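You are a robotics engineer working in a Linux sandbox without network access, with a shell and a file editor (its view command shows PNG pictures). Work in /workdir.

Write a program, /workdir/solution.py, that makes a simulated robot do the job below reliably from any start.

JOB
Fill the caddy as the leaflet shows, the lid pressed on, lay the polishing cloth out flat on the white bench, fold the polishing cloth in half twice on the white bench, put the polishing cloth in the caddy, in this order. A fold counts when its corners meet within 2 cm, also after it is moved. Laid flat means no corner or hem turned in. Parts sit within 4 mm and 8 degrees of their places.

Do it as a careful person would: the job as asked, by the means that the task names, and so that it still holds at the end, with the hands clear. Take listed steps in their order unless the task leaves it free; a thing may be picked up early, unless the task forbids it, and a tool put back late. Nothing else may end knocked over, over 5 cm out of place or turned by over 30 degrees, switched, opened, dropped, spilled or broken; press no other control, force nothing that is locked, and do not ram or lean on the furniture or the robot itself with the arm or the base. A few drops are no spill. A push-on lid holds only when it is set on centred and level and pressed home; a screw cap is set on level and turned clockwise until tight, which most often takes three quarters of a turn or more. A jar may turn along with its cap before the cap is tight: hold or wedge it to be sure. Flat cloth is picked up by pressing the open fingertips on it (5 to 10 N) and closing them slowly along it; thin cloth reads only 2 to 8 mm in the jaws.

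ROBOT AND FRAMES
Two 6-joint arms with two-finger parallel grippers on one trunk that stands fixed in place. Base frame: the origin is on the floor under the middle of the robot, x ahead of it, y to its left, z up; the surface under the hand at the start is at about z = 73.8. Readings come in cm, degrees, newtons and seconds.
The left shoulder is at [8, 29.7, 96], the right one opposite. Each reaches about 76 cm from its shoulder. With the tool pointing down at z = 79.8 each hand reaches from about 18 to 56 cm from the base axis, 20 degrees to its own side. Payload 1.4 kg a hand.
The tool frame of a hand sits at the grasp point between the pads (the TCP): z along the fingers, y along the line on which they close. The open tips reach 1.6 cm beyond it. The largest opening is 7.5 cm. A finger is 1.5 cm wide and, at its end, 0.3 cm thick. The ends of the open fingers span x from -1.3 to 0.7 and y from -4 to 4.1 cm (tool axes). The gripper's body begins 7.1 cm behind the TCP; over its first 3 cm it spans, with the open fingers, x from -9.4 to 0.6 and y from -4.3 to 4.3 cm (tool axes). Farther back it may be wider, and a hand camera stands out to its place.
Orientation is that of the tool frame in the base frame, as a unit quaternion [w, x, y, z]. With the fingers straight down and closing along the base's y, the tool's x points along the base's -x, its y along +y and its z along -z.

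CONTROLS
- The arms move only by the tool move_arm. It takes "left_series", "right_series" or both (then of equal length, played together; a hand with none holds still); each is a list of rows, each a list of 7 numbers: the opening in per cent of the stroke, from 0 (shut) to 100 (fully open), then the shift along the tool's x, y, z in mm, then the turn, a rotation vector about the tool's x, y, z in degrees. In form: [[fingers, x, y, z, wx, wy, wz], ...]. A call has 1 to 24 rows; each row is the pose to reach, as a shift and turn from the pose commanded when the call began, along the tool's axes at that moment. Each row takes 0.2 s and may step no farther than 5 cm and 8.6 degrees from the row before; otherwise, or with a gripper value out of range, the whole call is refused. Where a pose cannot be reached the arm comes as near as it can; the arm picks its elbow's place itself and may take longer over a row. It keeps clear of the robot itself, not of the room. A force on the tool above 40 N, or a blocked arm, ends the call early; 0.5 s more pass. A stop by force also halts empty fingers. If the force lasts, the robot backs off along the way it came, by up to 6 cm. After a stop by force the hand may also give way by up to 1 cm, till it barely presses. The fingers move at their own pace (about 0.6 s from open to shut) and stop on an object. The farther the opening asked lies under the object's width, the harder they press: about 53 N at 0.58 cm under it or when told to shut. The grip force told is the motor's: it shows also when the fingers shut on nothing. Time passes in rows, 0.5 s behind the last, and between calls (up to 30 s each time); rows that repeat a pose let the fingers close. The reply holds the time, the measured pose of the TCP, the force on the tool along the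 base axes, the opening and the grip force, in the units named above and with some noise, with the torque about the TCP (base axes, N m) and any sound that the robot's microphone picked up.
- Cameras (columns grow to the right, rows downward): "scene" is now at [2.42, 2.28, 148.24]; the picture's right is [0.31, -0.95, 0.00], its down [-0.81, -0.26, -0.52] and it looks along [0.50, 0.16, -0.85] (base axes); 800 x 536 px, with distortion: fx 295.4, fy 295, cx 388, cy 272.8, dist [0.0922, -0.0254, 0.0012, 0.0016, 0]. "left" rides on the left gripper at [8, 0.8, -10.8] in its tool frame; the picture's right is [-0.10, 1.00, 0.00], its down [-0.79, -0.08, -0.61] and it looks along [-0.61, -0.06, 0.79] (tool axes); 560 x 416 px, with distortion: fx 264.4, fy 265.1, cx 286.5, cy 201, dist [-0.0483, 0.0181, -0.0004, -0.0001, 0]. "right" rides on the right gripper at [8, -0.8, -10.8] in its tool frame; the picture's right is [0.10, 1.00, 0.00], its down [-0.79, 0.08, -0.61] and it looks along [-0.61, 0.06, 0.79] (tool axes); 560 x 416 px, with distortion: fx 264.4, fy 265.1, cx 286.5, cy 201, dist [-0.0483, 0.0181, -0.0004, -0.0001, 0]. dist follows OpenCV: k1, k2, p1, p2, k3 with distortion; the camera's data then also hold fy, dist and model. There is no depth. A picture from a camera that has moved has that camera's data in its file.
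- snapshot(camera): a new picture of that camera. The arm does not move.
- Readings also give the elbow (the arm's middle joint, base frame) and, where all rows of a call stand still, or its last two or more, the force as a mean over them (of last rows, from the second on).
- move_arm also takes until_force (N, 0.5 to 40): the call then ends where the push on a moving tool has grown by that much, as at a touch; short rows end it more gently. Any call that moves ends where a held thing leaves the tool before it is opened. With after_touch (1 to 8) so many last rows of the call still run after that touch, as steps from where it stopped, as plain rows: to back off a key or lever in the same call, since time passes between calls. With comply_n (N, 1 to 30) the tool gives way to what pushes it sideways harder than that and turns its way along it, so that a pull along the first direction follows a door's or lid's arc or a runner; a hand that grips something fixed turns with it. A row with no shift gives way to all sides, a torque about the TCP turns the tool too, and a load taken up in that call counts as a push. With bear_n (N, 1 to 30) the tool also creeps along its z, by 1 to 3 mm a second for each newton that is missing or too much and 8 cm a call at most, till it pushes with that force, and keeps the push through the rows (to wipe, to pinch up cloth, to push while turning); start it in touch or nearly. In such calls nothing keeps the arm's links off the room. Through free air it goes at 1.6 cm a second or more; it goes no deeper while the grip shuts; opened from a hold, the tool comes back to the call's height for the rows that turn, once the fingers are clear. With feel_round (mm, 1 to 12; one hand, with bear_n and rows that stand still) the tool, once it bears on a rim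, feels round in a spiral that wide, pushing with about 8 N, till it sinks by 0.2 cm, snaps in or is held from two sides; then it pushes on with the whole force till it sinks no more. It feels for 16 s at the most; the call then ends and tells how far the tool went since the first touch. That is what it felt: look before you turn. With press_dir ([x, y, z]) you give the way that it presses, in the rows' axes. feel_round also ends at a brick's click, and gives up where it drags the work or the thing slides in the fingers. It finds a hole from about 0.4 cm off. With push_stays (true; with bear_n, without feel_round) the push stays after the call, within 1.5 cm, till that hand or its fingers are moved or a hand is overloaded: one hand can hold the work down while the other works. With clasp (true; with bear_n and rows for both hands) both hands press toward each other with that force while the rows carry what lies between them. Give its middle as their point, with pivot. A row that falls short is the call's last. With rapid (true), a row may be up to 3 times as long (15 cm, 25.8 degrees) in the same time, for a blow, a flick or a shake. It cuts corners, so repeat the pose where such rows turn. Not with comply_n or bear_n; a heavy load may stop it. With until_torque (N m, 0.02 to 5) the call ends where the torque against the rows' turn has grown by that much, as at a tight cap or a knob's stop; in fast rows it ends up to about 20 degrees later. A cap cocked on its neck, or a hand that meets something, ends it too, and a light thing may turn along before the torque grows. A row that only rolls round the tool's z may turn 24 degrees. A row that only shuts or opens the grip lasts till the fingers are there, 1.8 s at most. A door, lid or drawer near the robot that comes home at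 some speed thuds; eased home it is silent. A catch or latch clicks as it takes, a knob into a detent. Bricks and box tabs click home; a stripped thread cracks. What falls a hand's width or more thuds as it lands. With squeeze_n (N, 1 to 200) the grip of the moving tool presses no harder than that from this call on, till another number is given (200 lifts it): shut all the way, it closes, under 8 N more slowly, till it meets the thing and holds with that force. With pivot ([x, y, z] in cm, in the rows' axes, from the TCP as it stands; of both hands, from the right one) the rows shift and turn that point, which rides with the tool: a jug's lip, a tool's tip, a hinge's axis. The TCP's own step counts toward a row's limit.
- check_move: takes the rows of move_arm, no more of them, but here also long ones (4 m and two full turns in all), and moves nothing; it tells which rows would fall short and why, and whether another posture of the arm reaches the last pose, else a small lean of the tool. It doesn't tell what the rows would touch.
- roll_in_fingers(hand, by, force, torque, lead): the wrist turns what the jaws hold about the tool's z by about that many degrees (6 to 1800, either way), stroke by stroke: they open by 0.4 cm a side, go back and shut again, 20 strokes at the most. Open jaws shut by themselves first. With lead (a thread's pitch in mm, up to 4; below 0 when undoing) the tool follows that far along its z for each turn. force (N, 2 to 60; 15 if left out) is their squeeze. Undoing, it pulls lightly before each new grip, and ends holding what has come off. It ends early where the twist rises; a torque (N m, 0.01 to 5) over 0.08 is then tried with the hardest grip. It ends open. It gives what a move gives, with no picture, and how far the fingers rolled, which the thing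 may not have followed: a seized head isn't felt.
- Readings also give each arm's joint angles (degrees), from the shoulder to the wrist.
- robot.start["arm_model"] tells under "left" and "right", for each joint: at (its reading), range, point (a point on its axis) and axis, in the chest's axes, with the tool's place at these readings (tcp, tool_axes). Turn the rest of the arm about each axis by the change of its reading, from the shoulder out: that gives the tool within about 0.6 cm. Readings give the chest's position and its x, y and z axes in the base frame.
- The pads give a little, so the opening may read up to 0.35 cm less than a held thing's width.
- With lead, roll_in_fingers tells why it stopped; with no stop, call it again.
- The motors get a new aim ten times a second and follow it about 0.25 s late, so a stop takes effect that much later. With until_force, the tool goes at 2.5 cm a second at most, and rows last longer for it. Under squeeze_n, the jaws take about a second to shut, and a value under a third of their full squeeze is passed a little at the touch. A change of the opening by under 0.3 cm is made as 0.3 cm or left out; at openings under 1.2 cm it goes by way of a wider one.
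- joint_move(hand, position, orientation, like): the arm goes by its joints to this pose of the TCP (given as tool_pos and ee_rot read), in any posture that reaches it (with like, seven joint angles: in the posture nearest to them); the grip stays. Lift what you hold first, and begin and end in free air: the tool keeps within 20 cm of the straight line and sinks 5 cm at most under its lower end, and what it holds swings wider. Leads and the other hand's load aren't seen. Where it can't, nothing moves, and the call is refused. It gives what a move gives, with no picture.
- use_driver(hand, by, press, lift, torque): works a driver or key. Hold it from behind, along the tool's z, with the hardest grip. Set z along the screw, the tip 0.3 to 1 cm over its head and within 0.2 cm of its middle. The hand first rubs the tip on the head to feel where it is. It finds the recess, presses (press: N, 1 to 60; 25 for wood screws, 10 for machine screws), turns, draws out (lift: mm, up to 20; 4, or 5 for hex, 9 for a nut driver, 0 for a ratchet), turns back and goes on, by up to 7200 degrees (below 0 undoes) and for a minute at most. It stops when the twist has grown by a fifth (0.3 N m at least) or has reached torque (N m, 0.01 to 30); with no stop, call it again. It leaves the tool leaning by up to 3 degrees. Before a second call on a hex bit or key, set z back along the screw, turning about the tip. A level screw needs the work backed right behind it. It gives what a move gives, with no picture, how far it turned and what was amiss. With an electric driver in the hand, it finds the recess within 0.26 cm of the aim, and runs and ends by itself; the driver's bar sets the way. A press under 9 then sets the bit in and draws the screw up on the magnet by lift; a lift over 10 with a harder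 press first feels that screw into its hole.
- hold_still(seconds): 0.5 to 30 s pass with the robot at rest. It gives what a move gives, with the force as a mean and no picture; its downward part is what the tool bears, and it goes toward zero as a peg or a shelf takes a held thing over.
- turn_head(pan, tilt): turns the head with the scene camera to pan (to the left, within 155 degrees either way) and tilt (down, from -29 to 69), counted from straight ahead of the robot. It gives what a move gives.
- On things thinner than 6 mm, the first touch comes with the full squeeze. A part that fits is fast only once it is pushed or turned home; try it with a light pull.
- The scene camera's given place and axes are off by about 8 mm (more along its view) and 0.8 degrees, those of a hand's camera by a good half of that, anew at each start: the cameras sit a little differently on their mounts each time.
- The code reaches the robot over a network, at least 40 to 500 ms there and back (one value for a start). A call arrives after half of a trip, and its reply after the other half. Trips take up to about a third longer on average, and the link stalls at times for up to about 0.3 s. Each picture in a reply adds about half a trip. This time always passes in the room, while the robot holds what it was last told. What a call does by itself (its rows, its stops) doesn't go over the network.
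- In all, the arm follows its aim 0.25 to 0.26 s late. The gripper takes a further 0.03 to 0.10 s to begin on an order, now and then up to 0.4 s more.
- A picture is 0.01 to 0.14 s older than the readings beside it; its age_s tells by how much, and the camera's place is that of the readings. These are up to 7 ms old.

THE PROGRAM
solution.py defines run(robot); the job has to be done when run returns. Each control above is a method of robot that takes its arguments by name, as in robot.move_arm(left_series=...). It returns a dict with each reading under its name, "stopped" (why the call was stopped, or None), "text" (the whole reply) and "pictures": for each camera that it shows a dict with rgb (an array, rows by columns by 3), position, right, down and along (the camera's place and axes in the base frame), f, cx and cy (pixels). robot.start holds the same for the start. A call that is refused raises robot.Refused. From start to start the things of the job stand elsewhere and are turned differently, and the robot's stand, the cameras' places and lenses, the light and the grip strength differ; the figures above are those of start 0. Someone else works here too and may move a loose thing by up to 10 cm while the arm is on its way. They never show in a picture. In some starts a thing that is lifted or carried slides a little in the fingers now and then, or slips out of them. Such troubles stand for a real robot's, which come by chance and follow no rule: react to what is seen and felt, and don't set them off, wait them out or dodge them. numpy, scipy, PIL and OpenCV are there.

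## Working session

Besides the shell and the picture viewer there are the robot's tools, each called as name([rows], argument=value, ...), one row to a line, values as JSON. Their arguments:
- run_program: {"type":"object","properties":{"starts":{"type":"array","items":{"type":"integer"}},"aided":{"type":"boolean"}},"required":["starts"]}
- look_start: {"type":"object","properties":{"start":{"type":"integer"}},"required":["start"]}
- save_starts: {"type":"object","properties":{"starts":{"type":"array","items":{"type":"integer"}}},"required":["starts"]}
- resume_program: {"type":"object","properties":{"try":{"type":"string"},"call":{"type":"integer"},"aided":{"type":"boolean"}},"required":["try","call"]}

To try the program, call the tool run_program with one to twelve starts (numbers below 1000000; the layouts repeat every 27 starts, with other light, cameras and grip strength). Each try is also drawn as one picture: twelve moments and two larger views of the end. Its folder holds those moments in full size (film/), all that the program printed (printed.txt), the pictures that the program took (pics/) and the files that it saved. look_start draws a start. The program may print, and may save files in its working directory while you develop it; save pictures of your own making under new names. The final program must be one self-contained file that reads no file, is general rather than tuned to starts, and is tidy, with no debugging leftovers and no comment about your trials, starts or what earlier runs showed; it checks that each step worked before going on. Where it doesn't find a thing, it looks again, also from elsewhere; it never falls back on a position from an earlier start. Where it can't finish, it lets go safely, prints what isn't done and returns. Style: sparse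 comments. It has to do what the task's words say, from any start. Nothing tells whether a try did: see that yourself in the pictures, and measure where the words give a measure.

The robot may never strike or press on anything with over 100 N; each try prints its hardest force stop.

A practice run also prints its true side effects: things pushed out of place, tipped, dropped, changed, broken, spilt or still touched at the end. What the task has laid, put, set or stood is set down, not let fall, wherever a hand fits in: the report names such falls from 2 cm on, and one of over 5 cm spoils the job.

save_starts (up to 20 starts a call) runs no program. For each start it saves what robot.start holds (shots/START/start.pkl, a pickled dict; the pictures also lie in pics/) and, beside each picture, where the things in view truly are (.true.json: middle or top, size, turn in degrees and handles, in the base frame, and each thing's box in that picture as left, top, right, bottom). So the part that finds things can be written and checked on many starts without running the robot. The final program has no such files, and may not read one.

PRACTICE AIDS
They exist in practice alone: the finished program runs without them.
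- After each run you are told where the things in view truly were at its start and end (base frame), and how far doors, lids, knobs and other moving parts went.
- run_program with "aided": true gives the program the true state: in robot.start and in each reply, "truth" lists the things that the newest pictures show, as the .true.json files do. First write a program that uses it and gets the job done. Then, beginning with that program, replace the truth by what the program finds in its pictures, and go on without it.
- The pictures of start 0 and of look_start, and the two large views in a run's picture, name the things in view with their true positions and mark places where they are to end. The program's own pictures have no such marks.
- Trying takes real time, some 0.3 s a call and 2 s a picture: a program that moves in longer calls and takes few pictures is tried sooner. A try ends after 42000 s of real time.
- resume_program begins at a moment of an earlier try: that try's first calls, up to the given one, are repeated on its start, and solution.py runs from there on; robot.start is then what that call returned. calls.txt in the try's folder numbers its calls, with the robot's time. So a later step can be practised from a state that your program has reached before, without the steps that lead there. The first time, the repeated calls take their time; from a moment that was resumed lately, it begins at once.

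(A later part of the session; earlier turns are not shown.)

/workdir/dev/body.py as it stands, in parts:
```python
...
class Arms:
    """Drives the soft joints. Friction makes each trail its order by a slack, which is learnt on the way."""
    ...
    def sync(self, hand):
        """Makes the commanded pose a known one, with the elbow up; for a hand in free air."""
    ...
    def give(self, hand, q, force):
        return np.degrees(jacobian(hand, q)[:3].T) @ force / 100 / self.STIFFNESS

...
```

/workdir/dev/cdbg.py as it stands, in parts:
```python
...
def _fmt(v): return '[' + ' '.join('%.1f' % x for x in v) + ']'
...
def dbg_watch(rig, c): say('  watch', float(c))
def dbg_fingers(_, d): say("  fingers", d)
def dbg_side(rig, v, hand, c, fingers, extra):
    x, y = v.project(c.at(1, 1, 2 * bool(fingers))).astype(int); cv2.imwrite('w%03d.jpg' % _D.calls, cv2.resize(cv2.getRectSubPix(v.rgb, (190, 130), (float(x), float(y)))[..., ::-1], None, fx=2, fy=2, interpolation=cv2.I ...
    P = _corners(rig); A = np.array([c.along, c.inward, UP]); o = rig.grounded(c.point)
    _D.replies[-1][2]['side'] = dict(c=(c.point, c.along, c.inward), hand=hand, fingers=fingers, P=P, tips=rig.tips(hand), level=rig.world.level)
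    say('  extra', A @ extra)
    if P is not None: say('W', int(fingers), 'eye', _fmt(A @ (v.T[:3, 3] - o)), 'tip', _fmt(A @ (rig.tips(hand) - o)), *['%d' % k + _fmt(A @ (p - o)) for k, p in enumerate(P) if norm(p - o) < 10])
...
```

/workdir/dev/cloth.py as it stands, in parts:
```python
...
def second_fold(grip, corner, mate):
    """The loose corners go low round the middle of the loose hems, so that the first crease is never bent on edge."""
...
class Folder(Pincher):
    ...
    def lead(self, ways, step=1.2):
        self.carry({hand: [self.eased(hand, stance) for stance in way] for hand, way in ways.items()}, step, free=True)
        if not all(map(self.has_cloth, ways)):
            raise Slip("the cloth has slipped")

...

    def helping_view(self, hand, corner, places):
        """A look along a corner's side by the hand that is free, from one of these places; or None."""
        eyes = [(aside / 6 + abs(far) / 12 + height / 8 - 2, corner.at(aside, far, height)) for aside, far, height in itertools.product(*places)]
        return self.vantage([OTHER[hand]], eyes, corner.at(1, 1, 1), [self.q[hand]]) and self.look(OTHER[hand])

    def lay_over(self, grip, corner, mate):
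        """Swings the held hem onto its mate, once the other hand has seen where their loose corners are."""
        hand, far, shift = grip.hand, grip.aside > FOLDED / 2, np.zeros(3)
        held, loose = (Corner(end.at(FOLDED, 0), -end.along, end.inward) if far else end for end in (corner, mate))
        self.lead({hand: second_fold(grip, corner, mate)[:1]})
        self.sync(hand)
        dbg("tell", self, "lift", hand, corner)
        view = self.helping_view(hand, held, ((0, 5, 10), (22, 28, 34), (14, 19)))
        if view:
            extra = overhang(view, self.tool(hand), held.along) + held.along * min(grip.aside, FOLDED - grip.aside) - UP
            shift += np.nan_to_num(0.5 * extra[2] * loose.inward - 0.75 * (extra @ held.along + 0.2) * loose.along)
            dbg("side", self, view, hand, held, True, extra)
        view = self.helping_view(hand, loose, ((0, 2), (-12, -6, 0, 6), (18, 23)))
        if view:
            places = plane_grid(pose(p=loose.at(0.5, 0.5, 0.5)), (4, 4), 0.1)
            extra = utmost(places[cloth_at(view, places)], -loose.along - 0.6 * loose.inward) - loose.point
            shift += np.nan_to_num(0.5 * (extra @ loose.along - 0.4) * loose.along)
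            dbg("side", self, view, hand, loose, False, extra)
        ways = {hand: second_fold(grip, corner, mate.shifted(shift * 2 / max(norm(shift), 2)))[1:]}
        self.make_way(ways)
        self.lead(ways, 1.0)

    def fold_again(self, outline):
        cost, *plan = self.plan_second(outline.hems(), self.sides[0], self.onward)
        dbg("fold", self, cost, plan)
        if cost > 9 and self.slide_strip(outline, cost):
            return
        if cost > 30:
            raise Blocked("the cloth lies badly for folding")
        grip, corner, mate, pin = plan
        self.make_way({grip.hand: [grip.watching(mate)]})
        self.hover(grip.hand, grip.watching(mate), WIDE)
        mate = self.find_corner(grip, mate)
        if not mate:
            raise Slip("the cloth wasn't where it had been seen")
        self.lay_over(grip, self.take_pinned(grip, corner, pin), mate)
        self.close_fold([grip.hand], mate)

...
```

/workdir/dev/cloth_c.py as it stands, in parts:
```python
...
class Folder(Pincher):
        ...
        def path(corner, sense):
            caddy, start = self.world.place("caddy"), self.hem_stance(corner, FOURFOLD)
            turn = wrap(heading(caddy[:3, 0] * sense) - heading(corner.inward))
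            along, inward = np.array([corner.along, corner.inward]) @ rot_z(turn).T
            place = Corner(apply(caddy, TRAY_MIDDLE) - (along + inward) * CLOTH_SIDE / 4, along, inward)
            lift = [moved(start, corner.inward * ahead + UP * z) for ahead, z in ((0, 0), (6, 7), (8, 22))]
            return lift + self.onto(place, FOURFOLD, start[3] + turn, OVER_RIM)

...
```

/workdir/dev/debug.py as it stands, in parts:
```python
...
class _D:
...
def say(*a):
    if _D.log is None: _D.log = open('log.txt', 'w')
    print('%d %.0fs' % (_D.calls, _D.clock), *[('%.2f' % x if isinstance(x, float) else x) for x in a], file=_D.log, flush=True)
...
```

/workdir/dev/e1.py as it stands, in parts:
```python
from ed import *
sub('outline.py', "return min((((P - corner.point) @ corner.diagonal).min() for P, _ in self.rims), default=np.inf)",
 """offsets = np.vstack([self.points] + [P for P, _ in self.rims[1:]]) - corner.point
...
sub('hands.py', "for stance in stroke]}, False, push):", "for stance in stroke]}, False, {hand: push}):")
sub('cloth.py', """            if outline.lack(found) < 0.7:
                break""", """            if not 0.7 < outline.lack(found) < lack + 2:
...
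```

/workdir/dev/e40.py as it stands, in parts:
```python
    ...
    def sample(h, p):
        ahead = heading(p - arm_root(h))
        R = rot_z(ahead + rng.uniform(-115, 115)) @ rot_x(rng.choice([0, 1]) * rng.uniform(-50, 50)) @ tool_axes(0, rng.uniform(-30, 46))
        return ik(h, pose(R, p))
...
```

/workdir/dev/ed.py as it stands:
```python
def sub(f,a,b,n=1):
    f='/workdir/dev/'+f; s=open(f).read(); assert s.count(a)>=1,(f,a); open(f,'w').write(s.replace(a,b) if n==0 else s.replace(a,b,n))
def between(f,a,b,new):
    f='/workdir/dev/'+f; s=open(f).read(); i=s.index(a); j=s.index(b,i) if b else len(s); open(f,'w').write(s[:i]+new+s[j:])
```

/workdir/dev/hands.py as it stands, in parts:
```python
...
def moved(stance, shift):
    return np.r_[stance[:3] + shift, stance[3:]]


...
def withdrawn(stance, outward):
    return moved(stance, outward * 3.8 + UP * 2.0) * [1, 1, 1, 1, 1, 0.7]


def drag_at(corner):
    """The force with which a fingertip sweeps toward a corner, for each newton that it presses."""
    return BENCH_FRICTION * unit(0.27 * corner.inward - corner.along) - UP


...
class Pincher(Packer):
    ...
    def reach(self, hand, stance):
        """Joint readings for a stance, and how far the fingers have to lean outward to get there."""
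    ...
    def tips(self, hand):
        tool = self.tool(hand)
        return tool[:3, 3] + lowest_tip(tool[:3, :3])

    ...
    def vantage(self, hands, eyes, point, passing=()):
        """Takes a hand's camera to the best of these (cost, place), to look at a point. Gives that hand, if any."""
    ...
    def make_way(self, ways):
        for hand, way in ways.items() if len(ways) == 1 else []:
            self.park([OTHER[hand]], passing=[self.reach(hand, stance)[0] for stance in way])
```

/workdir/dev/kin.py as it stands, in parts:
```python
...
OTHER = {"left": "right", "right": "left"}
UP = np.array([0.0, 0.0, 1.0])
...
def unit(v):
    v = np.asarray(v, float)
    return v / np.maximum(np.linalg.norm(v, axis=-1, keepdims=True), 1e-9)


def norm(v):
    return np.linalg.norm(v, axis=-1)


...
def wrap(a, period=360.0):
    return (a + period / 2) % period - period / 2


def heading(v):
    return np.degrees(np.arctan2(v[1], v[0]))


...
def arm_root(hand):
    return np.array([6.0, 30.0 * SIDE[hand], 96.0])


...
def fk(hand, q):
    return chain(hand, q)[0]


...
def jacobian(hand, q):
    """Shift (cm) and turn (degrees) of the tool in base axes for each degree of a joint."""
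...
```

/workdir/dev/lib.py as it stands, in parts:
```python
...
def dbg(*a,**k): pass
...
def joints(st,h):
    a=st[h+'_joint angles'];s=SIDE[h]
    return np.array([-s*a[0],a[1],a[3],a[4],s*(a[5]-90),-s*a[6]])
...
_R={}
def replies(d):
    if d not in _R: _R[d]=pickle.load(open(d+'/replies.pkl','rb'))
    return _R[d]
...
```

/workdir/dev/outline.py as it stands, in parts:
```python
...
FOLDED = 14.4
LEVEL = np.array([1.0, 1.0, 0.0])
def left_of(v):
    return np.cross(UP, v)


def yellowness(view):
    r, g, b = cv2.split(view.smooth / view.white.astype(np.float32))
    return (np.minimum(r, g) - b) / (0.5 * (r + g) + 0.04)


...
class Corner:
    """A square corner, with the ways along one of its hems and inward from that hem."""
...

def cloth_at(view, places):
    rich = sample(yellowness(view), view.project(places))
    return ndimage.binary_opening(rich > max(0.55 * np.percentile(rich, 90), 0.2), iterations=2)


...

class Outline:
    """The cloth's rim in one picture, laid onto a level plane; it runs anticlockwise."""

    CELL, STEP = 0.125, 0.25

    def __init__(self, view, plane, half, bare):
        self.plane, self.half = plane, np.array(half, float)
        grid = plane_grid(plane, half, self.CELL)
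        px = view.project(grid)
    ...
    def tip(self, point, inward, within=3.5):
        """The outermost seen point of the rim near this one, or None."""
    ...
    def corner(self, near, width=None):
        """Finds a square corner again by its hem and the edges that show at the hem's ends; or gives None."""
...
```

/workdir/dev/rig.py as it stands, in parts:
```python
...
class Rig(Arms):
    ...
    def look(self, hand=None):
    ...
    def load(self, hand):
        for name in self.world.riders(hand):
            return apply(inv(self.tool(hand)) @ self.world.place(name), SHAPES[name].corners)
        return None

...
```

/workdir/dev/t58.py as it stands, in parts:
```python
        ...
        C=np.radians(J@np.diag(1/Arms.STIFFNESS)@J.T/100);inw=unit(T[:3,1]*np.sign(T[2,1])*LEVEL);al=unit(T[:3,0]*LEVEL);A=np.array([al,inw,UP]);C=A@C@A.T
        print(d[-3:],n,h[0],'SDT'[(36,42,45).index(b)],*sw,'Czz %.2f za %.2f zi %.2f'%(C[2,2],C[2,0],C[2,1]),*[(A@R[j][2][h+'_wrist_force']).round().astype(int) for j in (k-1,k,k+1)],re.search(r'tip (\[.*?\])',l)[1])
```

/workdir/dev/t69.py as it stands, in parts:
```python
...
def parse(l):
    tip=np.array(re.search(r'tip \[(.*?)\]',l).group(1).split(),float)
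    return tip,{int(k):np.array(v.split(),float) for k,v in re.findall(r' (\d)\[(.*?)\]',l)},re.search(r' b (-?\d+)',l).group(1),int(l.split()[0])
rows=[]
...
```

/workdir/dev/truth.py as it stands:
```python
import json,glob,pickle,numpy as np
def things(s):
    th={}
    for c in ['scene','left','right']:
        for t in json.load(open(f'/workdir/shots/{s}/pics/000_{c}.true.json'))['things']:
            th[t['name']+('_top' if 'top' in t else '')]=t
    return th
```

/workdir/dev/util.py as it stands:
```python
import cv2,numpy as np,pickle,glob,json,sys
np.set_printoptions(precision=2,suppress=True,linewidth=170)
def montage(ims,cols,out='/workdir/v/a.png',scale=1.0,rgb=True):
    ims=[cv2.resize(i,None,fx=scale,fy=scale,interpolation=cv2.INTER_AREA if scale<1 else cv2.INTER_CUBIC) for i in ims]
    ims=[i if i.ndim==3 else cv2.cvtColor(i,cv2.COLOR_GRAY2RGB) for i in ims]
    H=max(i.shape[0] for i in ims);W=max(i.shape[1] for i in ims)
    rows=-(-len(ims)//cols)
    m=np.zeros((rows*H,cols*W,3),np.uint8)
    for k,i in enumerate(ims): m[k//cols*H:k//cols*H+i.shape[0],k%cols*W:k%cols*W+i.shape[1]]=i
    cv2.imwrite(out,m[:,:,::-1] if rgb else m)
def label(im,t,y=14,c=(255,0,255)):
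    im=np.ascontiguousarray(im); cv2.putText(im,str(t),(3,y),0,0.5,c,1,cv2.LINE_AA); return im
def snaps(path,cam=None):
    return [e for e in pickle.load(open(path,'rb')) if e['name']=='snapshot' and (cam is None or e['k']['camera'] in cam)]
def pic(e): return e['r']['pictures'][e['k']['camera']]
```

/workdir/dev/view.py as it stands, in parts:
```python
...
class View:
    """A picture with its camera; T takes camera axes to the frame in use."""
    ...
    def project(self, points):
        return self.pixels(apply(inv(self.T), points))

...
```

View /workdir/v/a.png

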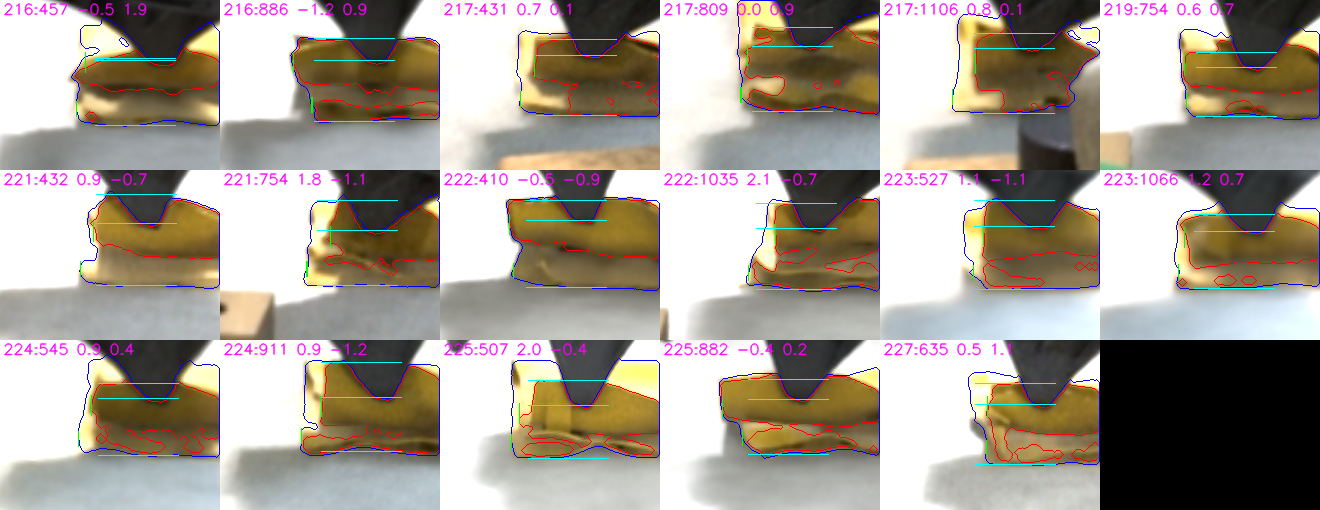

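```bash
cd /workdir/dev && python - <<'E'
from ed import *
between('outline.py','def cloth_at(','class Outline:','''def shortfall(view, corner, tip):
    """How far a held hem's corner would come to lie from the one below it, in a view of its dark underside; or None."""
    run, rise = np.meshgrid(np.arange(-4, 7.5, 0.05), np.arange(-2.5, 6, 0.05))
    px = view.project(corner.at(run[..., None], 0, rise[..., None]))
    at = np.unravel_index(norm(px - view.project(tip)).argmin(), run.shape)
    run, rise = run - run[at], rise - rise[at]
    rich, shade = sample(yellowness(view), px), sample(view.smooth / np.float32(view.white), px)[..., :2].mean(2) + 0.04
    level = np.abs(rise + 0.4) < 0.5
    patch = level & (np.abs(run - 2) < 0.7)
    if not patch.any() or np.median(rich[patch]) < 0.3:
        return None
    blobs = ndimage.label(ndimage.binary_opening(rich > 0.17, iterations=3))[0]
    cloth = blobs == np.median(blobs[patch])
    held = ndimage.binary_opening((shade < 1.4 * np.median(shade[patch])) & (rich > 0.6 * np.median(rich[patch])), iterations=4)
    edge = np.percentile(np.where(held, run, -1).min(1)[level[:, 0]], 35)
    front = np.percentile(np.where(cloth, rise, -1).min(0)[np.abs(run[0] + 1.5) < 1.5], 30)
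    below = np.median(np.where(cloth, run, 0).min(1)[np.abs(rise[:, 0] - front - 0.8) < 0.4])
    finger = rise[~cloth & (np.abs(run) < 1) & (rise > -1) & (shade < np.median(shade[patch]))].min(initial=0.5)
    bite = rise[held & (run < edge + 1.2)].max(initial=0) - 0.7 * finger
    return np.clip([edge - below + 0.15, 1.7 * (1.03 - bite)], [-1.6, -1.1], [2.2, 1.5]) if -4.5 < front < -2 else None


''')
between('cloth.py','    def helping_view(','    def fold_again(','''    def lay_over(self, grip, corner, mate):
        """Swings the held hem onto its mate, while the other hand watches how their loose corners meet."""
        hand, other, way = grip.hand, OTHER[grip.hand], second_fold(grip, corner, mate)
        loose = Corner(mate.at(FOLDED, 0), -mate.along, mate.inward) if grip.aside > FOLDED / 2 else mate
        self.lead({hand: way[:1]})
        self.sync(hand)
        dbg("tell", self, "lift", hand, corner)
        eyes = [(far / 12 + aside / 6 + height / 8 - 4, loose.at(aside, -far, height))
                for far, height, aside in itertools.product((22, 28, 34, 40), (12, 15, 18, 22), (0, 4))]
        watched = self.vantage([other], eyes, loose.at(0, 1, 1), [self.reach(hand, stance)[0] for stance in way + [withdrawn(way[-1], -mate.inward)]])
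        if not watched:
            self.make_way({hand: way})
        self.lead({hand: way[1:]}, 1.0)
        shift = np.zeros(2)
        for _ in range(2):
            miss = shortfall(self.look(other), loose, self.tips(hand)) if watched else None
            dbg("side", self, watched, hand, loose, miss)
            if miss is None:
                miss = np.array([0.5 * (not shift.any()), -shift[1]])
            shift = shift * [1, 0] - miss
            self.lead({hand: [moved(way[-1], shift @ [loose.along, loose.inward])]}, 0.5)
            if abs(miss[0]) < 0.7:
                break

''')
between('cdbg.py','def dbg_fingers(','    x, y = v.project(c.at(1, 1, 2 * bool','''def dbg_side(rig, ok, hand, c, extra):
    if not ok: return
    v, fingers = _D.view, 3
''')
sub('cdbg.py',"say('  extra', A @ extra)","say('  miss', 'None' if extra is None else _fmt(extra))")
E
cat > t94.py <<'E'
from lib import *
G=[g for g in pickle.load(open('/workdir/dev/W.pkl','rb')) if 3 in g['views']]
for g in G:
    s,h=g['views'][3],g['views'][1];v=View(s['pic']);v.T,v.white,v.clear=s['T'],s['white'],s['clear'];c=Corner(*s['c']);top=np.argsort(norm(h['P']-h['c'][0]))
    E=(g['end']-c.point)@np.array([c.along,c.inward]).T;print(g['id'],(E[top[:2]].mean(0)-E[top[2:]].mean(0)).round(1),shortfall(v,c,s['tips']).round(1),end=' | ')
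E
python t94.py; echo; cat t80.py; python t80.py 135 | cut -c1-170 | head -70
```

```text
216:457 [-0.5  1.9] [0.9 1.4] | 216:886 [-1.2  0.9] [-0.8  0. ] | 217:431 [0.7 0.1] [1.  0.3] | 217:809 [0.  0.9] [0.5 0.1] | 217:1106 [0.8 0.1] [1.3 0.3] | 219:754 [0.6 0.7] [0.2 0.8] | 221:432 [ 0.9 -0.7] [ 0.9 -0.7] | 221:754 [ 1.8 -1.1] [ 1.4 -0.6] | 222:410 [-0.5 -0.9] [0.  0.2] | 222:1035 [ 2.1 -0.7] [ 1.6 -0.3] | 223:527 [ 1.1 -1.1] [ 0.8 -0.4] | 223:1066 [1.2 0.7] [0.6 0.4] | 224:545 [0.9 0.4] [0.8 0.6] | 224:911 [ 0.9 -1.2] [ 1.2 -1.1] | 225:507 [ 2.  -0.4] [ 1.  -0.4] | 225:882 [-0.4  0.2] [-0.8  0.2] | 227:635 [0.5 1.1] [0.3 0.1] | 
# fold-1 sweeps: conditions against outcome
import glob,sys,re
for n in sys.argv[1:]:
  for d in sorted(glob.glob(f'/workdir/runs/{n}_start*')):
    L=[' '.join(l.split()) for l in open(d+'/log.txt')];cur=None;lay='';out=[]
    for l in L:
        w=l.split()
        if len(w)<3: continue
        if w[2]=='lay' and 'stretch' in prev:
            m=re.search(r'\[ ?(-?\d+) +-?\d+\]>\[ ?(-?\d+).*bank (-?\d+)',l);lay=('away' if int(m[2])>int(m[1]) else 'back')+('H' if m[3]!='0' else 'T')
        if w[2]=='CLOTH': z=re.findall(r'\[(.*?)\]',l)[-1:] 
        if w[2]=='FOLD': cur=' tow ' in l; out+=['\n%s %s %s %s'%(d[-3:],lay,''.join(w[4:8]),'')]*cur
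        if w[2]=='sweep' and cur: out.append(('%s %s'%(w[0],w[3][0]) if w[4]=='15' else '')+w[6][:3])
        if w[2] not in('follow','route','!'): prev=l
    print(*out,end='')

216 awayH lt12rt24  334 l0.0 0.0 1.5 373 r0.0 0.0 0.2 0.6 
216 backT rt12lt24  827 r1.8 841 l1.5
217 awayT lt12rt24  350 l0.8 0.4 1.0 388 r1.5 
217 awayH lt12rt24  740 l0.5 0.7 767 r1.3 
217 awayT lt12rt24  1050 l1.3 1063 r1.4
218 awayT lt12rt24  430 l1.4 443 r2.0 
218 awayT lt12rt24  697 l2.0 707 r0.0 0.0 0.0 0.0 
218 backH lt12rt24  1108 l1.8 1118 r0.4 0.4 0.3 0.4
219 backT rt12lt24  587 r0.0 0.2 0.0 0.0 
219 backT lt12rt24  663 l1.2 673 r0.0 0.0 0.1 0.0 
219 awayH lt12rt24  1093 l1.0 
219 backH lt12rt24  1258 l0.9
221 awayH rt12lt24  373 r1.0 386 l1.4 
221 awayT lt12rt24  672 l1.6 682 r0.6 0.2 0.4
222 awayH rt12lt24  315 r1.1 326 l0.0 0.0 0.0 0.0 
222 awayT rt12lt24  911 r1.5 922 l0.0 0.0 0.0 0.0
223 awayT lt12rt24  358 l0.0 0.0 0.0 0.0 
223 awayT rt24lt12  421 r0.9 431 l0.0 0.0 0.0 0.0 
223 backH rt24lt12  821 r0.0 
223 awayH rt24lt12  895 r1.4 905 l0.0 0.0 0.0 0.0 
223 awayH rt24lt24  974 r1.4 984 l0.3 0.6 0.0 0.0
224 awayT rt12lt24  459 r1.1 474 l1.2 
224 backT rt12lt24  837 r1.2 851 l1.2
225 awayH rt12lt24  413 r1.0 424 l0.0 0.0 0.0 0.0 
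225 awayH lt12rt24  753 l0.0 0.0 0.0 0.0 800 r0.2 0.6 0.3 0.6 
225 awayH lt12rt24  1186 l1.1
227 awayH lt12rt24  492 l0.0 0.9 518 r0.0 0.0 0.1 0.0 
227 awayH rt12lt24  1125 r0.0 0.0 0.0 0.1 1177 l0.8 0.0 0.2 0.2 
227 backT rt12lt24  1318 r0.0
```

```bash
cd /workdir/dev && sed -n '/^class Arms/,$p' body.py
```

```text
class Arms:
    """Drives the soft joints. Friction makes each trail its order by a slack, which is learnt on the way."""

    STIFFNESS = np.array([1.3, 1.25, 1.3, 0.37, 0.25, 0.25])

    def __init__(self, robot):
        self.robot = robot
        self.q, self.heard = {}, []
        self.synced = dict.fromkeys(HANDS, False)
        self.read(robot.start)
        self.order = dict(self.q)
        self.way = {hand: np.zeros(6) for hand in HANDS}
        self.lag = {hand: np.c_[np.zeros(6), [0.26, 0.88, 0.56, 0.5, 0.48, 0.38]] for hand in HANDS}
        self.doubt = {hand: np.tile(np.diag([0.1, 0.02]), (6, 1, 1)) for hand in HANDS}
        self.grip = {hand: self.gap(hand) if self.state[hand + "_finger_force"] < 5 else 0.0 for hand in HANDS}

    def read(self, reply):
        if "left_tool_pos" in reply:
            self.state = reply
            for hand in HANDS:
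                R = Rotation.from_quat(np.roll(reply[hand + "_ee_rot"], -1)).as_matrix()
                self.q[hand] = ik(hand, pose(R, reply[hand + "_tool_pos"]), False)
                self.synced[hand] &= not self.overstretched(hand)
        if reply.get("heard"):
            self.heard.append(str(reply["heard"]))
        return reply

    def gap(self, hand):
        return self.state[hand + "_finger_gap"]

    def overstretched(self, hand):
        return self.state[hand + "_joint angles"][3] < 10

    def sync(self, hand):
        """Makes the commanded pose a known one, with the elbow up; for a hand in free air."""
        if not self.synced[hand]:
            q = bent(self.q[hand], 30 * self.overstretched(hand))
            T, side = fk(hand, q), SIDE[hand]
            try:
                reply = self.robot.joint_move(hand=hand, position=T[:3, 3].tolist(),
                                              orientation=np.roll(Rotation.from_matrix(T[:3, :3]).as_quat(), 1).tolist(),
                                              like=np.r_[-side * q[0], q[1], 0, q[2:4], 90 + side * q[4], -side * q[5]].tolist())
            except self.robot.Refused:
                return
            self.read(reply)
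            self.order[hand], self.way[hand], self.synced[hand] = q, np.zeros(6), not reply["stopped"]
            self.lag[hand][:, 0] = 0

    def play(self, orders, **options):
        """Plays each hand's (joint orders, opening) rows together. Gives why they ended early, if so."""
        rows = {hand: [(self.order[hand], self.grip[hand])] for hand in orders}
        for k in range(max(map(len, orders.values()))):
            goal = {hand: series[min(k, len(series) - 1)] for hand, series in orders.items()}
            for count in itertools.count(2):
                steps = {hand: np.linspace(rows[hand][-1][0], goal[hand][0], count) for hand in orders}
                if all(row_share(hand, a, b) < 0.93 for hand, qs in steps.items() for a, b in zip(qs, qs[1:])):
                    break
            for hand, qs in steps.items():
                rows[hand] += [(q, goal[hand][1]) for q in qs[1:]]
        scale = np.repeat([10, 1], 3)
        for first in range(1, max(map(len, rows.values())), 24):
            series = {}
            for hand in orders:
                back = inv(fk(hand, self.order[hand]))
                part = rows[hand][first:first + 24]
                series[hand + "_series"] = [
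                    np.r_[np.clip(100 * grip / STROKE, 0, 100), untwist(back @ fk(hand, q)) * scale].tolist()
                    for q, grip in part]
                self.order[hand], self.grip[hand] = part[-1]
            reply = self.read(self.robot.move_arm(**series, **options))
            why = reply["stopped"] or next((f"short: {v}" for k, v in reply.items() if "out of reach" in k), None)
            if why:
                self.synced = dict.fromkeys(HANDS, False)
                for hand in orders:
                    self.order[hand], self.way[hand] = self.q[hand], np.zeros(6)
                return why
        return None

    def follow(self, paths, free=True, pushes=None, **options):
        """Makes the joints themselves follow the rows; learns from where they end up if the hand is free."""
        orders, moved, start = {}, {}, dict(self.q)
        for hand, path in paths.items():
            at, (sag, slack) = self.q[hand], self.lag[hand].T
            orders[hand], moved[hand] = [], np.zeros(6, bool)
            for (q, grip), force in zip(path, np.ones((len(path), 3)) * (pushes[hand] if pushes else 0)):
                going = np.abs(q - at) > 0.04
                self.way[hand] = np.where(going, np.sign(q - at), self.way[hand])
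                at = np.where(going, q, at)
                moved[hand] |= going
                lead = self.way[hand] * slack * np.where(moved[hand], 1, 0.7) + self.give(hand, q, force)
                orders[hand].append((at + sag + lead, grip))
        why = self.play(orders, **options)
        for hand, path in paths.items() if free and not why else []:
            miss, P = path[-1][0] - self.q[hand], self.doubt[hand]
            drift = 0.012 + min(0.003 * norm(self.q[hand] - start[hand]), 0.08) if self.synced[hand] else 1.0
            P += np.array([0.3, 1, 1, 1, 0.4, 0.4])[:, None, None] * np.diag([drift, 0.0003])
            H = np.c_[np.ones(6), self.way[hand]] * moved[hand][:, None]
            spread = (P @ H[..., None])[..., 0]
            gain = spread / ((spread * H).sum(1, keepdims=True) + 0.04 + 0.2 * (self.q[hand][2] < 40))
            self.lag[hand] = np.clip(self.lag[hand] + gain * np.clip(miss, -2.5, 2.5)[:, None], [-3, 0], [3, 1.5])
            self.synced[hand] &= np.abs(miss).max() < 4
            P -= gain[..., None] * spread[:, None]
        dbg("follow", self, paths, why)
        return why

    def give(self, hand, q, force):
        return np.degrees(jacobian(hand, q)[:3].T) @ force / 100 / self.STIFFNESS

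    def pushing(self, hand, q, force):
        """The orders with which the tool, held at q, pushes with this force."""
        give, (sag, slack) = self.give(hand, q, force), self.lag[hand].T
        return q + sag + give + slack * np.clip(give, -1, 1) * 0.6
```

```bash
cd /workdir/dev && cat t81.py | head -30; cat sh.py; for a in "222 300 375" "223 345 480" "225 740 850"; do set -- $a; echo == $1; ./lg 135 $1 $2 $3 "follow|route|corner|close|observe" 150 | grep -E "under|sweep|FOLD|touch|off|slip" | cut -c1-150; done
```

```text
# fold-1 first sweeps: tip and corner at the end of the stroke, corner height before
import glob,sys,re
rows=[]
for n in sys.argv[1:]:
  for d in sorted(glob.glob(f'/workdir/runs/{n}_start*')):
    cur=None
    for l in [' '.join(l.split()) for l in open(d+'/log.txt')]:
        w=l.split()
        if len(w)<3: continue
        if w[2]=='CLOTH': z=(re.findall(r'open [\d.]+ \[(.*?)\]',l) or [''])[0].split()
        if w[2]=='FOLD': cur=' tow ' in l and {w[4]:'1'+w[5],w[6]:'2'+w[7]}
        if w[2]=='corner': st=l.split('seen-true')[1]
        if w[2]=='T' and w[4]=='under': u=l
        if w[2]=='sweep' and cur and w[4]=='15':
            m=re.search(r'tip \[(.*?)\].* (\d)\[(.*?)\]',u)
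            if m: rows.append((float(w[6]),'%s:%s %s%s tip %s z0 %s c %s st%s'%(d[-3:],u.split()[0],w[3][0],cur[w[3][0]],m[1],z[int(m[2])],m[3],st.replace('[ ','['))))
for r in sorted(rows):
    if r[0]<0.85: print(*r)
import numpy as np
G=[r[1] for r in rows if r[0]>=0.85];print(len(G),'good; tip',np.percentile([list(map(float,g.split()[3:6])) for g in G],[5,50,95],axis=0).round(1).tolist(),'z0',sorted(float(g.split()[7]) for g in G)[-14:])
import collections;print(collections.Counter((r[1].split()[1],r[0]>=.85) for r in rows))
from lib import *
# sh.py cols scale run:start:call,call ...
ims=[]
for a in sys.argv[3:]:
    n,s,c=a.split(':');d=run_dir(n,s)
    for k in c.split(','):
        if '-' in k and k[0].isdigit():
            lo,hi=map(int,k.split('-'));ks=[x for x in looks(d) if lo<=x<=hi]
        elif k.isdigit(): ks=[int(k)]
        else:
            ims+=[label(cv2.imread(f)[:,:,::-1],os.path.basename(f)[:-4]) for f in sorted(glob.glob(f'{d}/{k}*.jpg'))];continue
        for x in ks:
            im=get_view(d,x).rgb
            if im.shape[1]==800: im=im[20:436,120:680]
            ims.append(label(im,f'{s}:{x}'))
montage(ims,int(sys.argv[1]),scale=float(sys.argv[2]))
== 222
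301 539s touch left [0.55 0.39 0.4 ]
304 542s touch left [-0.19 0.15 -0.14]
306 547s touch right [ 0.17 -0.04 0.13]
309 550s touch right [-0.04 -0.23 -0.3 ]
312 556s T r under 6.97 tip [3.0 4.8 2.4] b -36 l 0 3[0.2 0.7 0.1] 
315 562s sweep right 15 0.19 1.10
320 572s touch left [ 0.12 -0.03 0. ]
323 575s touch left [-0.58 0.17 -0.5 ]
326 581s T l under 6.97 tip [2.8 5.0 2.3] b 36 l 0 0[0.6 2.0 2.8] 
326 581s sweep left 15 6.97 0.00
332 594s touch left [-0.06 -0.08 -0.07]
335 597s touch left [-0.45 0.31 -0.52]
338 603s T l under 6.97 tip [2.9 4.7 2.1] b 36 l 0 0[0.5 1.6 2.5] 
338 603s sweep left 22 6.97 0.00
344 615s touch left [0.04 0.13 0.08]
347 619s touch left [-0.58 0.19 -0.45]
350 625s T l under 6.97 tip [2.9 5.1 2.4] b 36 l 0 0[0.4 1.9 2.8] 
350 625s sweep left 10 6.97 0.00
356 637s touch left [-0.04 0.02 -0.06]
359 640s touch left [-0.43 0.13 -0.52]
362 646s T l under 6.97 tip [2.9 4.9 2.2] b 36 l 0 0[0.4 1.8 2.6] 
365 654s sweep left 18 0.22 0.00
== 223
347 619s touch right [-0.08 -0.35 -0.25]
350 623s touch right [ 0.2 -0.06 0.31]
352 627s touch left [-0.12 0.22 -0.1 ]
355 631s touch left [-0.13 -0.08 -0.08]
358 637s T l under 7.04 tip [7.3 3.1 2.0] b 36 l 0 2[0.6 1.0 -0.0] 
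358 637s sweep left 15 7.04 0.00
364 649s touch left [-0.01 0.13 -0.03]
366 652s touch left [-0.05 -0.08 0.03]
369 658s T l under 7.04 tip [6.3 3.4 2.1] b 36 l 0 2[0.9 1.0 -0.0] 
369 658s sweep left 22 7.04 0.00
375 670s touch left [0.05 0.08 0.08]
377 673s touch left [-0.22 -0.11 -0.12]
380 678s T l under 7.04 tip [8.0 2.9 2.0] b 36 l 0 2[0.9 1.0 -0.0] 
380 678s sweep left 10 7.04 0.00
386 691s touch left [ 0.01 0.03 -0.07]
388 693s touch left [-0.04 -0.15 -0.02]
391 699s T l under 7.04 tip [8.1 2.8 2.0] b 36 l 0 2[0.9 1.0 -0.0] 
394 706s sweep left 18 0.00 0.00
403 727s FOLD 6.25 r t24 l t12 pin t24 tow 16
407 761s touch left [ 0.07 -0.12 0.11]
410 765s touch left [-0.31 -0.05 -0.4 ]
412 769s touch right [-0.21 0.06 -0.05]
415 773s touch right [-0.05 0.01 0.49]
418 779s T r under 7.00 tip [2.6 4.6 2.8] b -36 l 0 1[-0.2 0.9 2.0] 
421 785s sweep right 15 0.20 0.90
426 795s touch left [-0.07 0.14 -0.05]
428 797s touch left [-0.03 0.05 -0.01]
431 803s T l under 6.99 tip [5.2 3.5 2.1] b 36 l 0 2[0.7 1.0 0.0] 
431 803s sweep left 15 6.99 0.00
437 815s touch left [0.03 0.07 0.04]
439 818s touch left [-0.05 -0.13 0.03]
442 824s T l under 7.00 tip [5.2 3.4 2.1] b 36 l 0 2[0.6 1.1 0.0] 
442 824s sweep left 22 7.00 0.00
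448 836s touch left [0.09 0.02 0.04]
450 839s touch left [-0.07 -0.06 -0.08]
453 844s T l under 6.99 tip [6.5 2.7 2.0] b 36 l 0 2[0.6 1.1 0.0] 
453 844s sweep left 10 6.99 0.00
459 857s touch left [-0.02 0.03 -0.02]
461 859s touch left [-0.09 -0.18 0.01]
464 865s T l under 6.99 tip [6.3 3.2 2.1] b 36 l 0 2[0.6 1.1 0.0] 
467 872s sweep left 18 0.20 0.00
== 225
740 1569s FOLD 6.09 l t12 r t24 pin t36 tow 16
743 1581s touch right [-0.09 0.07 0.07]
745 1584s touch right [-0.11 -0.08 -0.11]
747 1588s touch left [-0.21 -0.37 -0.07]
750 1592s touch left [-0.16 0.01 -0.19]
753 1598s T l under 6.96 tip [3.0 4.5 2.2] b 36 l 0 2[0.1 2.3 0.3] 
753 1598s sweep left 15 6.96 0.00
759 1612s touch left [-0.01 -0.18 0.07]
761 1614s touch left [-0.23 0.07 -0.16]
764 1620s T l under 6.96 tip [3.8 3.9 2.1] b 36 l 0 2[-0.0 2.2 0.7] 
764 1620s sweep left 22 6.96 0.00
770 1633s touch left [ 0.06 -0.11 0. ]
773 1637s touch left [-0.28 0.13 -0.26]
776 1643s T l under 6.96 tip [2.9 4.4 2.3] b 36 l 0 2[0.2 2.6 0.1] 
776 1643s sweep left 10 6.96 0.00
782 1656s touch left [-0.05 0.06 0.15]
784 1658s touch left [-0.17 0.06 -0.18]
787 1665s T l under 6.96 tip [2.7 4.7 2.5] b 36 l 0 2[0.3 2.8 0.1] 
790 1672s sweep left 18 0.24 0.00
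795 1683s touch right [0.12 0.12 0.18]
797 1686s touch right [-0.16 -0.08 -0.2 ]
800 1692s T r under 6.96 tip [2.7 4.7 2.2] b -36 l 0 3[2.0 2.2 2.8] 
800 1692s sweep right 15 6.96 0.20
806 1705s touch right [0.01 0.05 0.19]
809 1708s touch right [-0.13 -0.21 -0.24]
812 1714s T r under 6.98 tip [2.8 4.6 2.2] b -36 l 0 3[2.3 2.2 2.8] 
812 1714s sweep right 22 6.98 0.60
818 1728s touch right [-0.07 -0.02 -0.02]
820 1730s touch right [-0.03 0.04 -0.19]
823 1736s T r under 7.03 tip [2.6 4.6 2.2] b -36 l 0 3[2.2 2.4 2.7] 
823 1736s sweep right 10 7.03 0.30
829 1750s touch right [-0.09 0.02 -0.08]
832 1754s touch right [-0.07 -0.13 -0.23]
835 1760s T r under 7.03 tip [2.6 4.7 2.3] b -36 l 0 3[2.1 2.5 2.7] 
838 1766s sweep right 18 0.26 0.60
```

```bash
cd /workdir/dev && python sh.py 6 0.62 135:222:m326,m922 135:223:m358,m431,m905,m984 135:225:m424,m753,m800 135:218:m707,m1118 135:219:m587,m673 135:227:m518,m1125 135:216:m334,m373 135:221:m682 135:224:m474,m851 135:217:m1063,m767 135:218:m443,m430; python t81.py 135 | cut -c1-150
```

```text
0.0 216:334 l1t12 tip 8.0 2.9 1.6 z0 0.1 c 0.5 -0.7 0.1 st [-0.5 0.7 -0. ]
0.0 216:373 r2t24 tip 3.2 4.6 2.3 z0 0.1 c -0.3 0.4 0.1 st [0.4 0.3 -0. ]
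0.0 218:707 r2t24 tip 2.7 4.7 2.5 z0 0.2 c 0.5 0.1 0.1 st [-0.2 0.7 -0. ]
0.0 219:587 r1t12 tip 2.8 4.6 2.8 z0 0.4 c -0.0 0.9 0.6 st [0.2 0.2 -0.3]
0.0 219:673 r2t24 tip 2.9 4.7 2.8 z0 0.5 c -0.1 1.1 1.7 st [0.2 0.3 -0.3]
0.0 222:326 l2t24 tip 2.8 5.0 2.3 z0 1.7 c 0.6 2.0 2.8 st [-1.2 0.1 -1.1]
0.0 222:922 l2t24 tip 2.6 4.7 2.3 z0 1.7 c 1.2 1.9 2.5 st [-1.6 -0.3 -1.6]
0.0 223:358 l1t12 tip 7.3 3.1 2.0 z0 -0. c 0.6 1.0 -0.0 st [-0.6 -1. 0.1]
0.0 223:431 l2t12 tip 5.2 3.5 2.1 z0 0. c 0.7 1.0 0.0 st [-0.7 -1. 0.1]
0.0 223:821 r1t24 tip 2.8 4.7 2.8 z0 1.7 c -5.5 4.8 1.7 st [-0.2 -0.7 -1.6]
0.0 223:905 l2t12 tip 7.2 3.0 2.1 z0 0. c 0.7 1.1 0.0 st [-0.5 -1.2 0.1]
0.0 225:424 l2t24 tip 2.9 4.7 2.3 z0 0.2 c 0.1 3.0 0.2 st [-0.3 -1.5 -0.1]
0.0 225:753 l1t12 tip 3.0 4.5 2.2 z0 0.5 c 0.1 2.3 0.3 st [0.2 -1.6 -0.4]
0.0 227:1125 r1t12 tip 3.3 4.7 2.2 z0 0.1 c -0.7 0.3 0.1 st [0.7 0.4 -0. ]
0.0 227:1318 r1t12 tip 3.2 4.7 2.2 z0 0.1 c -0.7 0.7 0.1 st [0.6 0.1 -0. ]
0.0 227:492 l1t12 tip 2.7 4.5 1.8 z0 0.1 c 0.7 1.1 1.1 st [-0.9 0.3 -0. ]
0.0 227:518 r2t24 tip 2.9 4.7 2.3 z0 0.1 c -0.4 1.4 0.1 st [0.2 0.1 -0. ]
0.2 225:800 r2t24 tip 2.7 4.7 2.2 z0 1.3 c 2.0 2.2 2.8 st [-0.3 -0.7 -1. ]
0.3 223:984 l2t24 tip 2.9 4.7 2.8 z0 0. c 0.4 1.9 0.3 st [-0.5 -1.4 0.1]
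0.4 218:1118 r2t24 tip 2.9 4.6 2.5 z0 1.5 c 0.1 2.1 2.1 st [-0.1 -0.1 -1.4]
0.5 217:740 l1t12 tip 3.0 4.6 2.3 z0 1.3 c -0.0 1.2 1.9 st [-0. -0.8 -1.2]
0.6 221:682 r2t24 tip 3.0 4.7 2.5 z0 0.7 c -0.0 0.6 0.9 st [-0.4 0. -0.7]
0.8 217:350 l1t12 tip 2.8 4.7 2.5 z0 0.2 c 0.2 1.2 0.6 st [-0.1 -0.4 -0.1]
0.8 227:1177 l2t24 tip 2.7 4.7 2.2 z0 2. c 1.7 1.4 2.5 st [-1.9 -0.2 -1.9]
27 good; tip [[2.6, 4.3, 2.2], [2.9, 4.7, 2.5], [3.4, 4.8, 2.9]] z0 [0.1, 0.1, 0.2, 0.3, 0.3, 0.3, 0.4, 0.4, 0.4, 0.5, 0.6, 0.7, 0.7, 1.4]
Counter({('l1t12', True): 9, ('r2t24', False): 7, ('r1t12', True): 7, ('l1t12', False): 6, ('l2t24', False): 5, ('l2t24', True): 4, ('r2t24', True): 4
```

View /workdir/v/a.png

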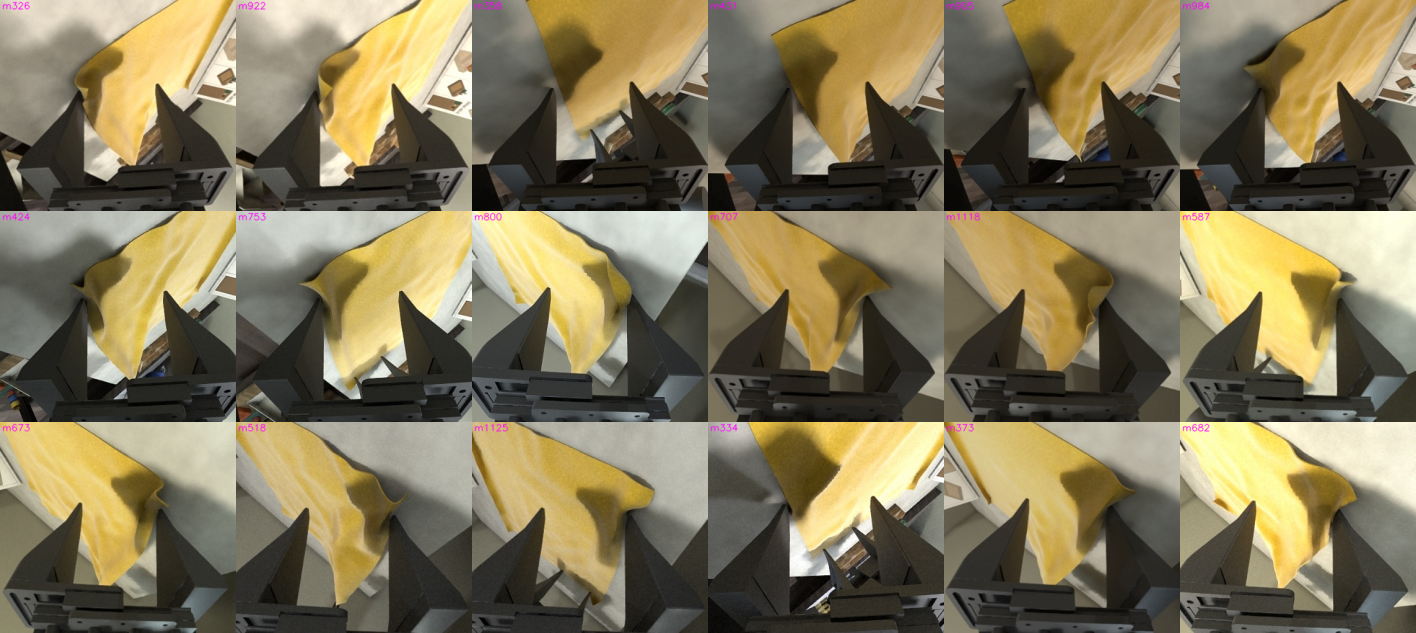

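```bash
cd /workdir/dev && cat > t95.py <<'E'
from lib import *
import lib,re
rows=[];ar=Arms.__new__(Arms)
for n in sys.argv[1:]:
  for d in sorted(glob.glob(f'/workdir/runs/{n}_start*')):
    if not os.path.exists(d+'/replies.pkl'): continue
    for l in [' '.join(l.split()) for l in open(d+'/log.txt')]:
        w=l.split()
        if len(w)<5: continue
        if w[2]=='FOLD': kind=1 if ' tow ' in l else 3 if ' a0 ' in l else 2
        if w[2]=='T' and w[4]=='under': u=l
        if w[2]=='sweep' and w[4]=='15':
            k=int(u.split()[0]);h=w[3];tip=list(map(float,re.search(r'tip \[(.*?)\]',u)[1].split()));b=int(re.search(r' b (-?\d+)',u)[1])
            r=[x[2] for x in replies(d)[:k+1] if 'left_tool_pos' in x[2]][-1];q=joints(r,h);T=fk(h,q);al=unit(-T[:3,0]*LEVEL);c=Corner(T[:3,3],al,left_of(al)*np.sign(b))
            rise=jacobian(h,q)[2];wd=1+(rise@ar.give(h,q,drag_at(c)))/(rise@ar.give(h,q,UP));out=(T[:3,3]-arm_root(h))*LEVEL
            rows.append((round(wd,2),kind,h[0],round(np.degrees(np.arcsin(-T[2,0]))),round(wrap(heading(al)-heading(out))),round(norm(out)),tip[0],d[-3:],round(r[h+'_wrist_force'][2])))
    lib._R.clear()
J=[r for r in rows if r[6]>4.2];print('jam',*sorted(J),sep='\n')
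O=[r for r in rows if r[6]<=4.2];print(len(O),np.percentile([r[0] for r in O],[10,50,75,90,100]));print(*sorted(O)[-16:],sep='\n')
E
python t95.py 135 129 | sed 's/np.float64//'
```

```text
jam
((-0.53), 2, 'l', 22, 19, 39, 10.8, '205', 1)
((-0.51), 2, 'l', 20, 15, 40, 10.9, '212', 1)
((-0.51), 2, 'l', 21, 22, 41, 10.8, '219', 1)
((-0.51), 2, 'r', 20, -24, 39, 10.7, '218', 1)
((-0.48), 2, 'l', 19, 23, 43, 10.8, '225', 1)
((-0.47), 2, 'l', 16, 11, 39, 10.7, '196', 2)
((-0.47), 2, 'l', 19, 11, 44, 10.6, '221', 2)
((-0.46), 2, 'l', 19, 28, 43, 10.8, '198', 3)
((-0.45), 2, 'l', 19, 18, 38, 10.8, '217', 2)
((-0.45), 2, 'l', 19, 21, 38, 10.8, '217', 2)
((-0.45), 2, 'l', 19, 24, 38, 10.8, '217', 2)
((-0.45), 2, 'r', 15, -26, 39, 10.3, '218', 1)
((-0.44), 2, 'l', 12, 21, 39, 9.9, '207', 3)
((-0.43), 2, 'l', 11, 8, 41, 10.9, '221', 1)
((-0.43), 2, 'l', 15, 19, 45, 10.9, '222', 3)
((-0.42), 2, 'l', 14, 20, 43, 10.8, '200', 2)
((-0.42), 2, 'l', 14, 24, 43, 10.9, '227', 2)
((-0.42), 2, 'l', 16, -2, 43, 10.7, '223', 3)
((-0.42), 2, 'l', 19, 28, 47, 11.0, '225', 2)
((-0.41), 2, 'l', 10, 1, 42, 10.9, '213', 1)
((-0.4), 2, 'l', 7, 13, 40, 11.0, '222', 2)
((-0.4), 2, 'l', 16, -7, 46, 10.9, '223', 2)
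((-0.38), 2, 'l', 4, 14, 39, 11.2, '224', 1)
((-0.38), 2, 'l', 12, 1, 43, 10.9, '202', 3)
((-0.38), 2, 'r', 7, -34, 39, 6.5, '218', 10)
((-0.37), 2, 'l', 16, 16, 46, 10.9, '211', 2)
((-0.33), 2, 'l', 3, 1, 43, 10.9, '224', 1)
((-0.32), 2, 'l', 3, 11, 38, 10.8, '216', 2)
((-0.3), 2, 'l', 3, 5, 39, 10.7, '216', 0)
((-0.28), 3, 'r', 19, -53, 47, 4.4, '219', -3)
((-0.16), 3, 'r', 8, -65, 38, 4.3, '225', -4)
((-0.12), 3, 'r', 4, -66, 43, 4.4, '224', -5)
((-0.09), 3, 'r', 8, -69, 44, 4.4, '225', -2)
((-0.08), 3, 'r', 8, -70, 45, 4.5, '221', 0)
((-0.06), 3, 'r', 8, -71, 44, 4.4, '225', -5)
((0.18), 3, 'r', 0, -89, 49, 4.5, '205', -2)
((0.18), 3, 'r', 0, -88, 47, 4.3, '217', -1)
((0.19), 3, 'r', 2, -90, 48, 4.3, '213', -2)
((0.23), 3, 'r', 6, -93, 50, 4.6, '216', -3)
((0.24), 3, 'r', 12, -92, 49, 4.4, '223', -6)
((0.27), 3, 'r', 6, -96, 48, 4.5, '216', -4)
((0.27), 3, 'r', 12, -95, 49, 4.4, '196', -2)
((0.32), 3, 'r', 9, -96, 46, 4.4, '212', -5)
((0.33), 3, 'r', 9, 99, 48, 4.3, '217', -5)
((0.37), 3, 'r', 9, -98, 38, 4.5, '218', -1)
((0.57), 3, 'r', 8, -112, 40, 4.5, '218', 1)
((0.62), 1, 'l', 28, -98, 27, 8.0, '216', 14)
((0.64), 1, 'l', 19, -104, 29, 7.2, '223', 20)
((0.68), 1, 'l', 19, -109, 31, 7.3, '223', 18)
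((0.69), 1, 'l', 14, -109, 31, 5.2, '223', 17)
((0.75), 1, 'l', 25, -107, 28, 4.9, '213', 1)
79 [-0.41  0.13  0.36  0.51  0.74]
((0.41), 1, 'l', 9, -95, 33, 2.9, '219', -4)
((0.45), 1, 'r', 9, 96, 29, 3.0, '191', 3)
((0.46), 1, 'l', 13, -98, 38, 2.8, '211', 3)
((0.47), 1, 'r', 18, 97, 31, 2.8, '218', 2)
((0.48), 1, 'l', 8, -98, 34, 3.1, '212', -2)
((0.48), 1, 'l', 23, -94, 31, 2.8, '216', 4)
((0.5), 1, 'r', 10, 98, 30, 2.9, '191', 5)
((0.51), 1, 'l', 10, -101, 36, 3.0, '221', 0)
((0.51), 1, 'l', 21, -98, 34, 2.8, '222', -4)
((0.51), 1, 'l', 21, -95, 30, 3.0, '224', -4)
((0.52), 1, 'l', 20, -99, 32, 2.9, '221', -6)
((0.56), 1, 'l', 22, -101, 35, 2.7, '227', -5)
((0.61), 1, 'l', 11, -103, 30, 2.9, '202', -4)
((0.65), 1, 'l', 9, -106, 33, 3.0, '219', 2)
((0.69), 1, 'l', 22, -111, 36, 2.5, '224', -4)
((0.74), 1, 'l', 16, -113, 30, 2.9, '223', -4)
```

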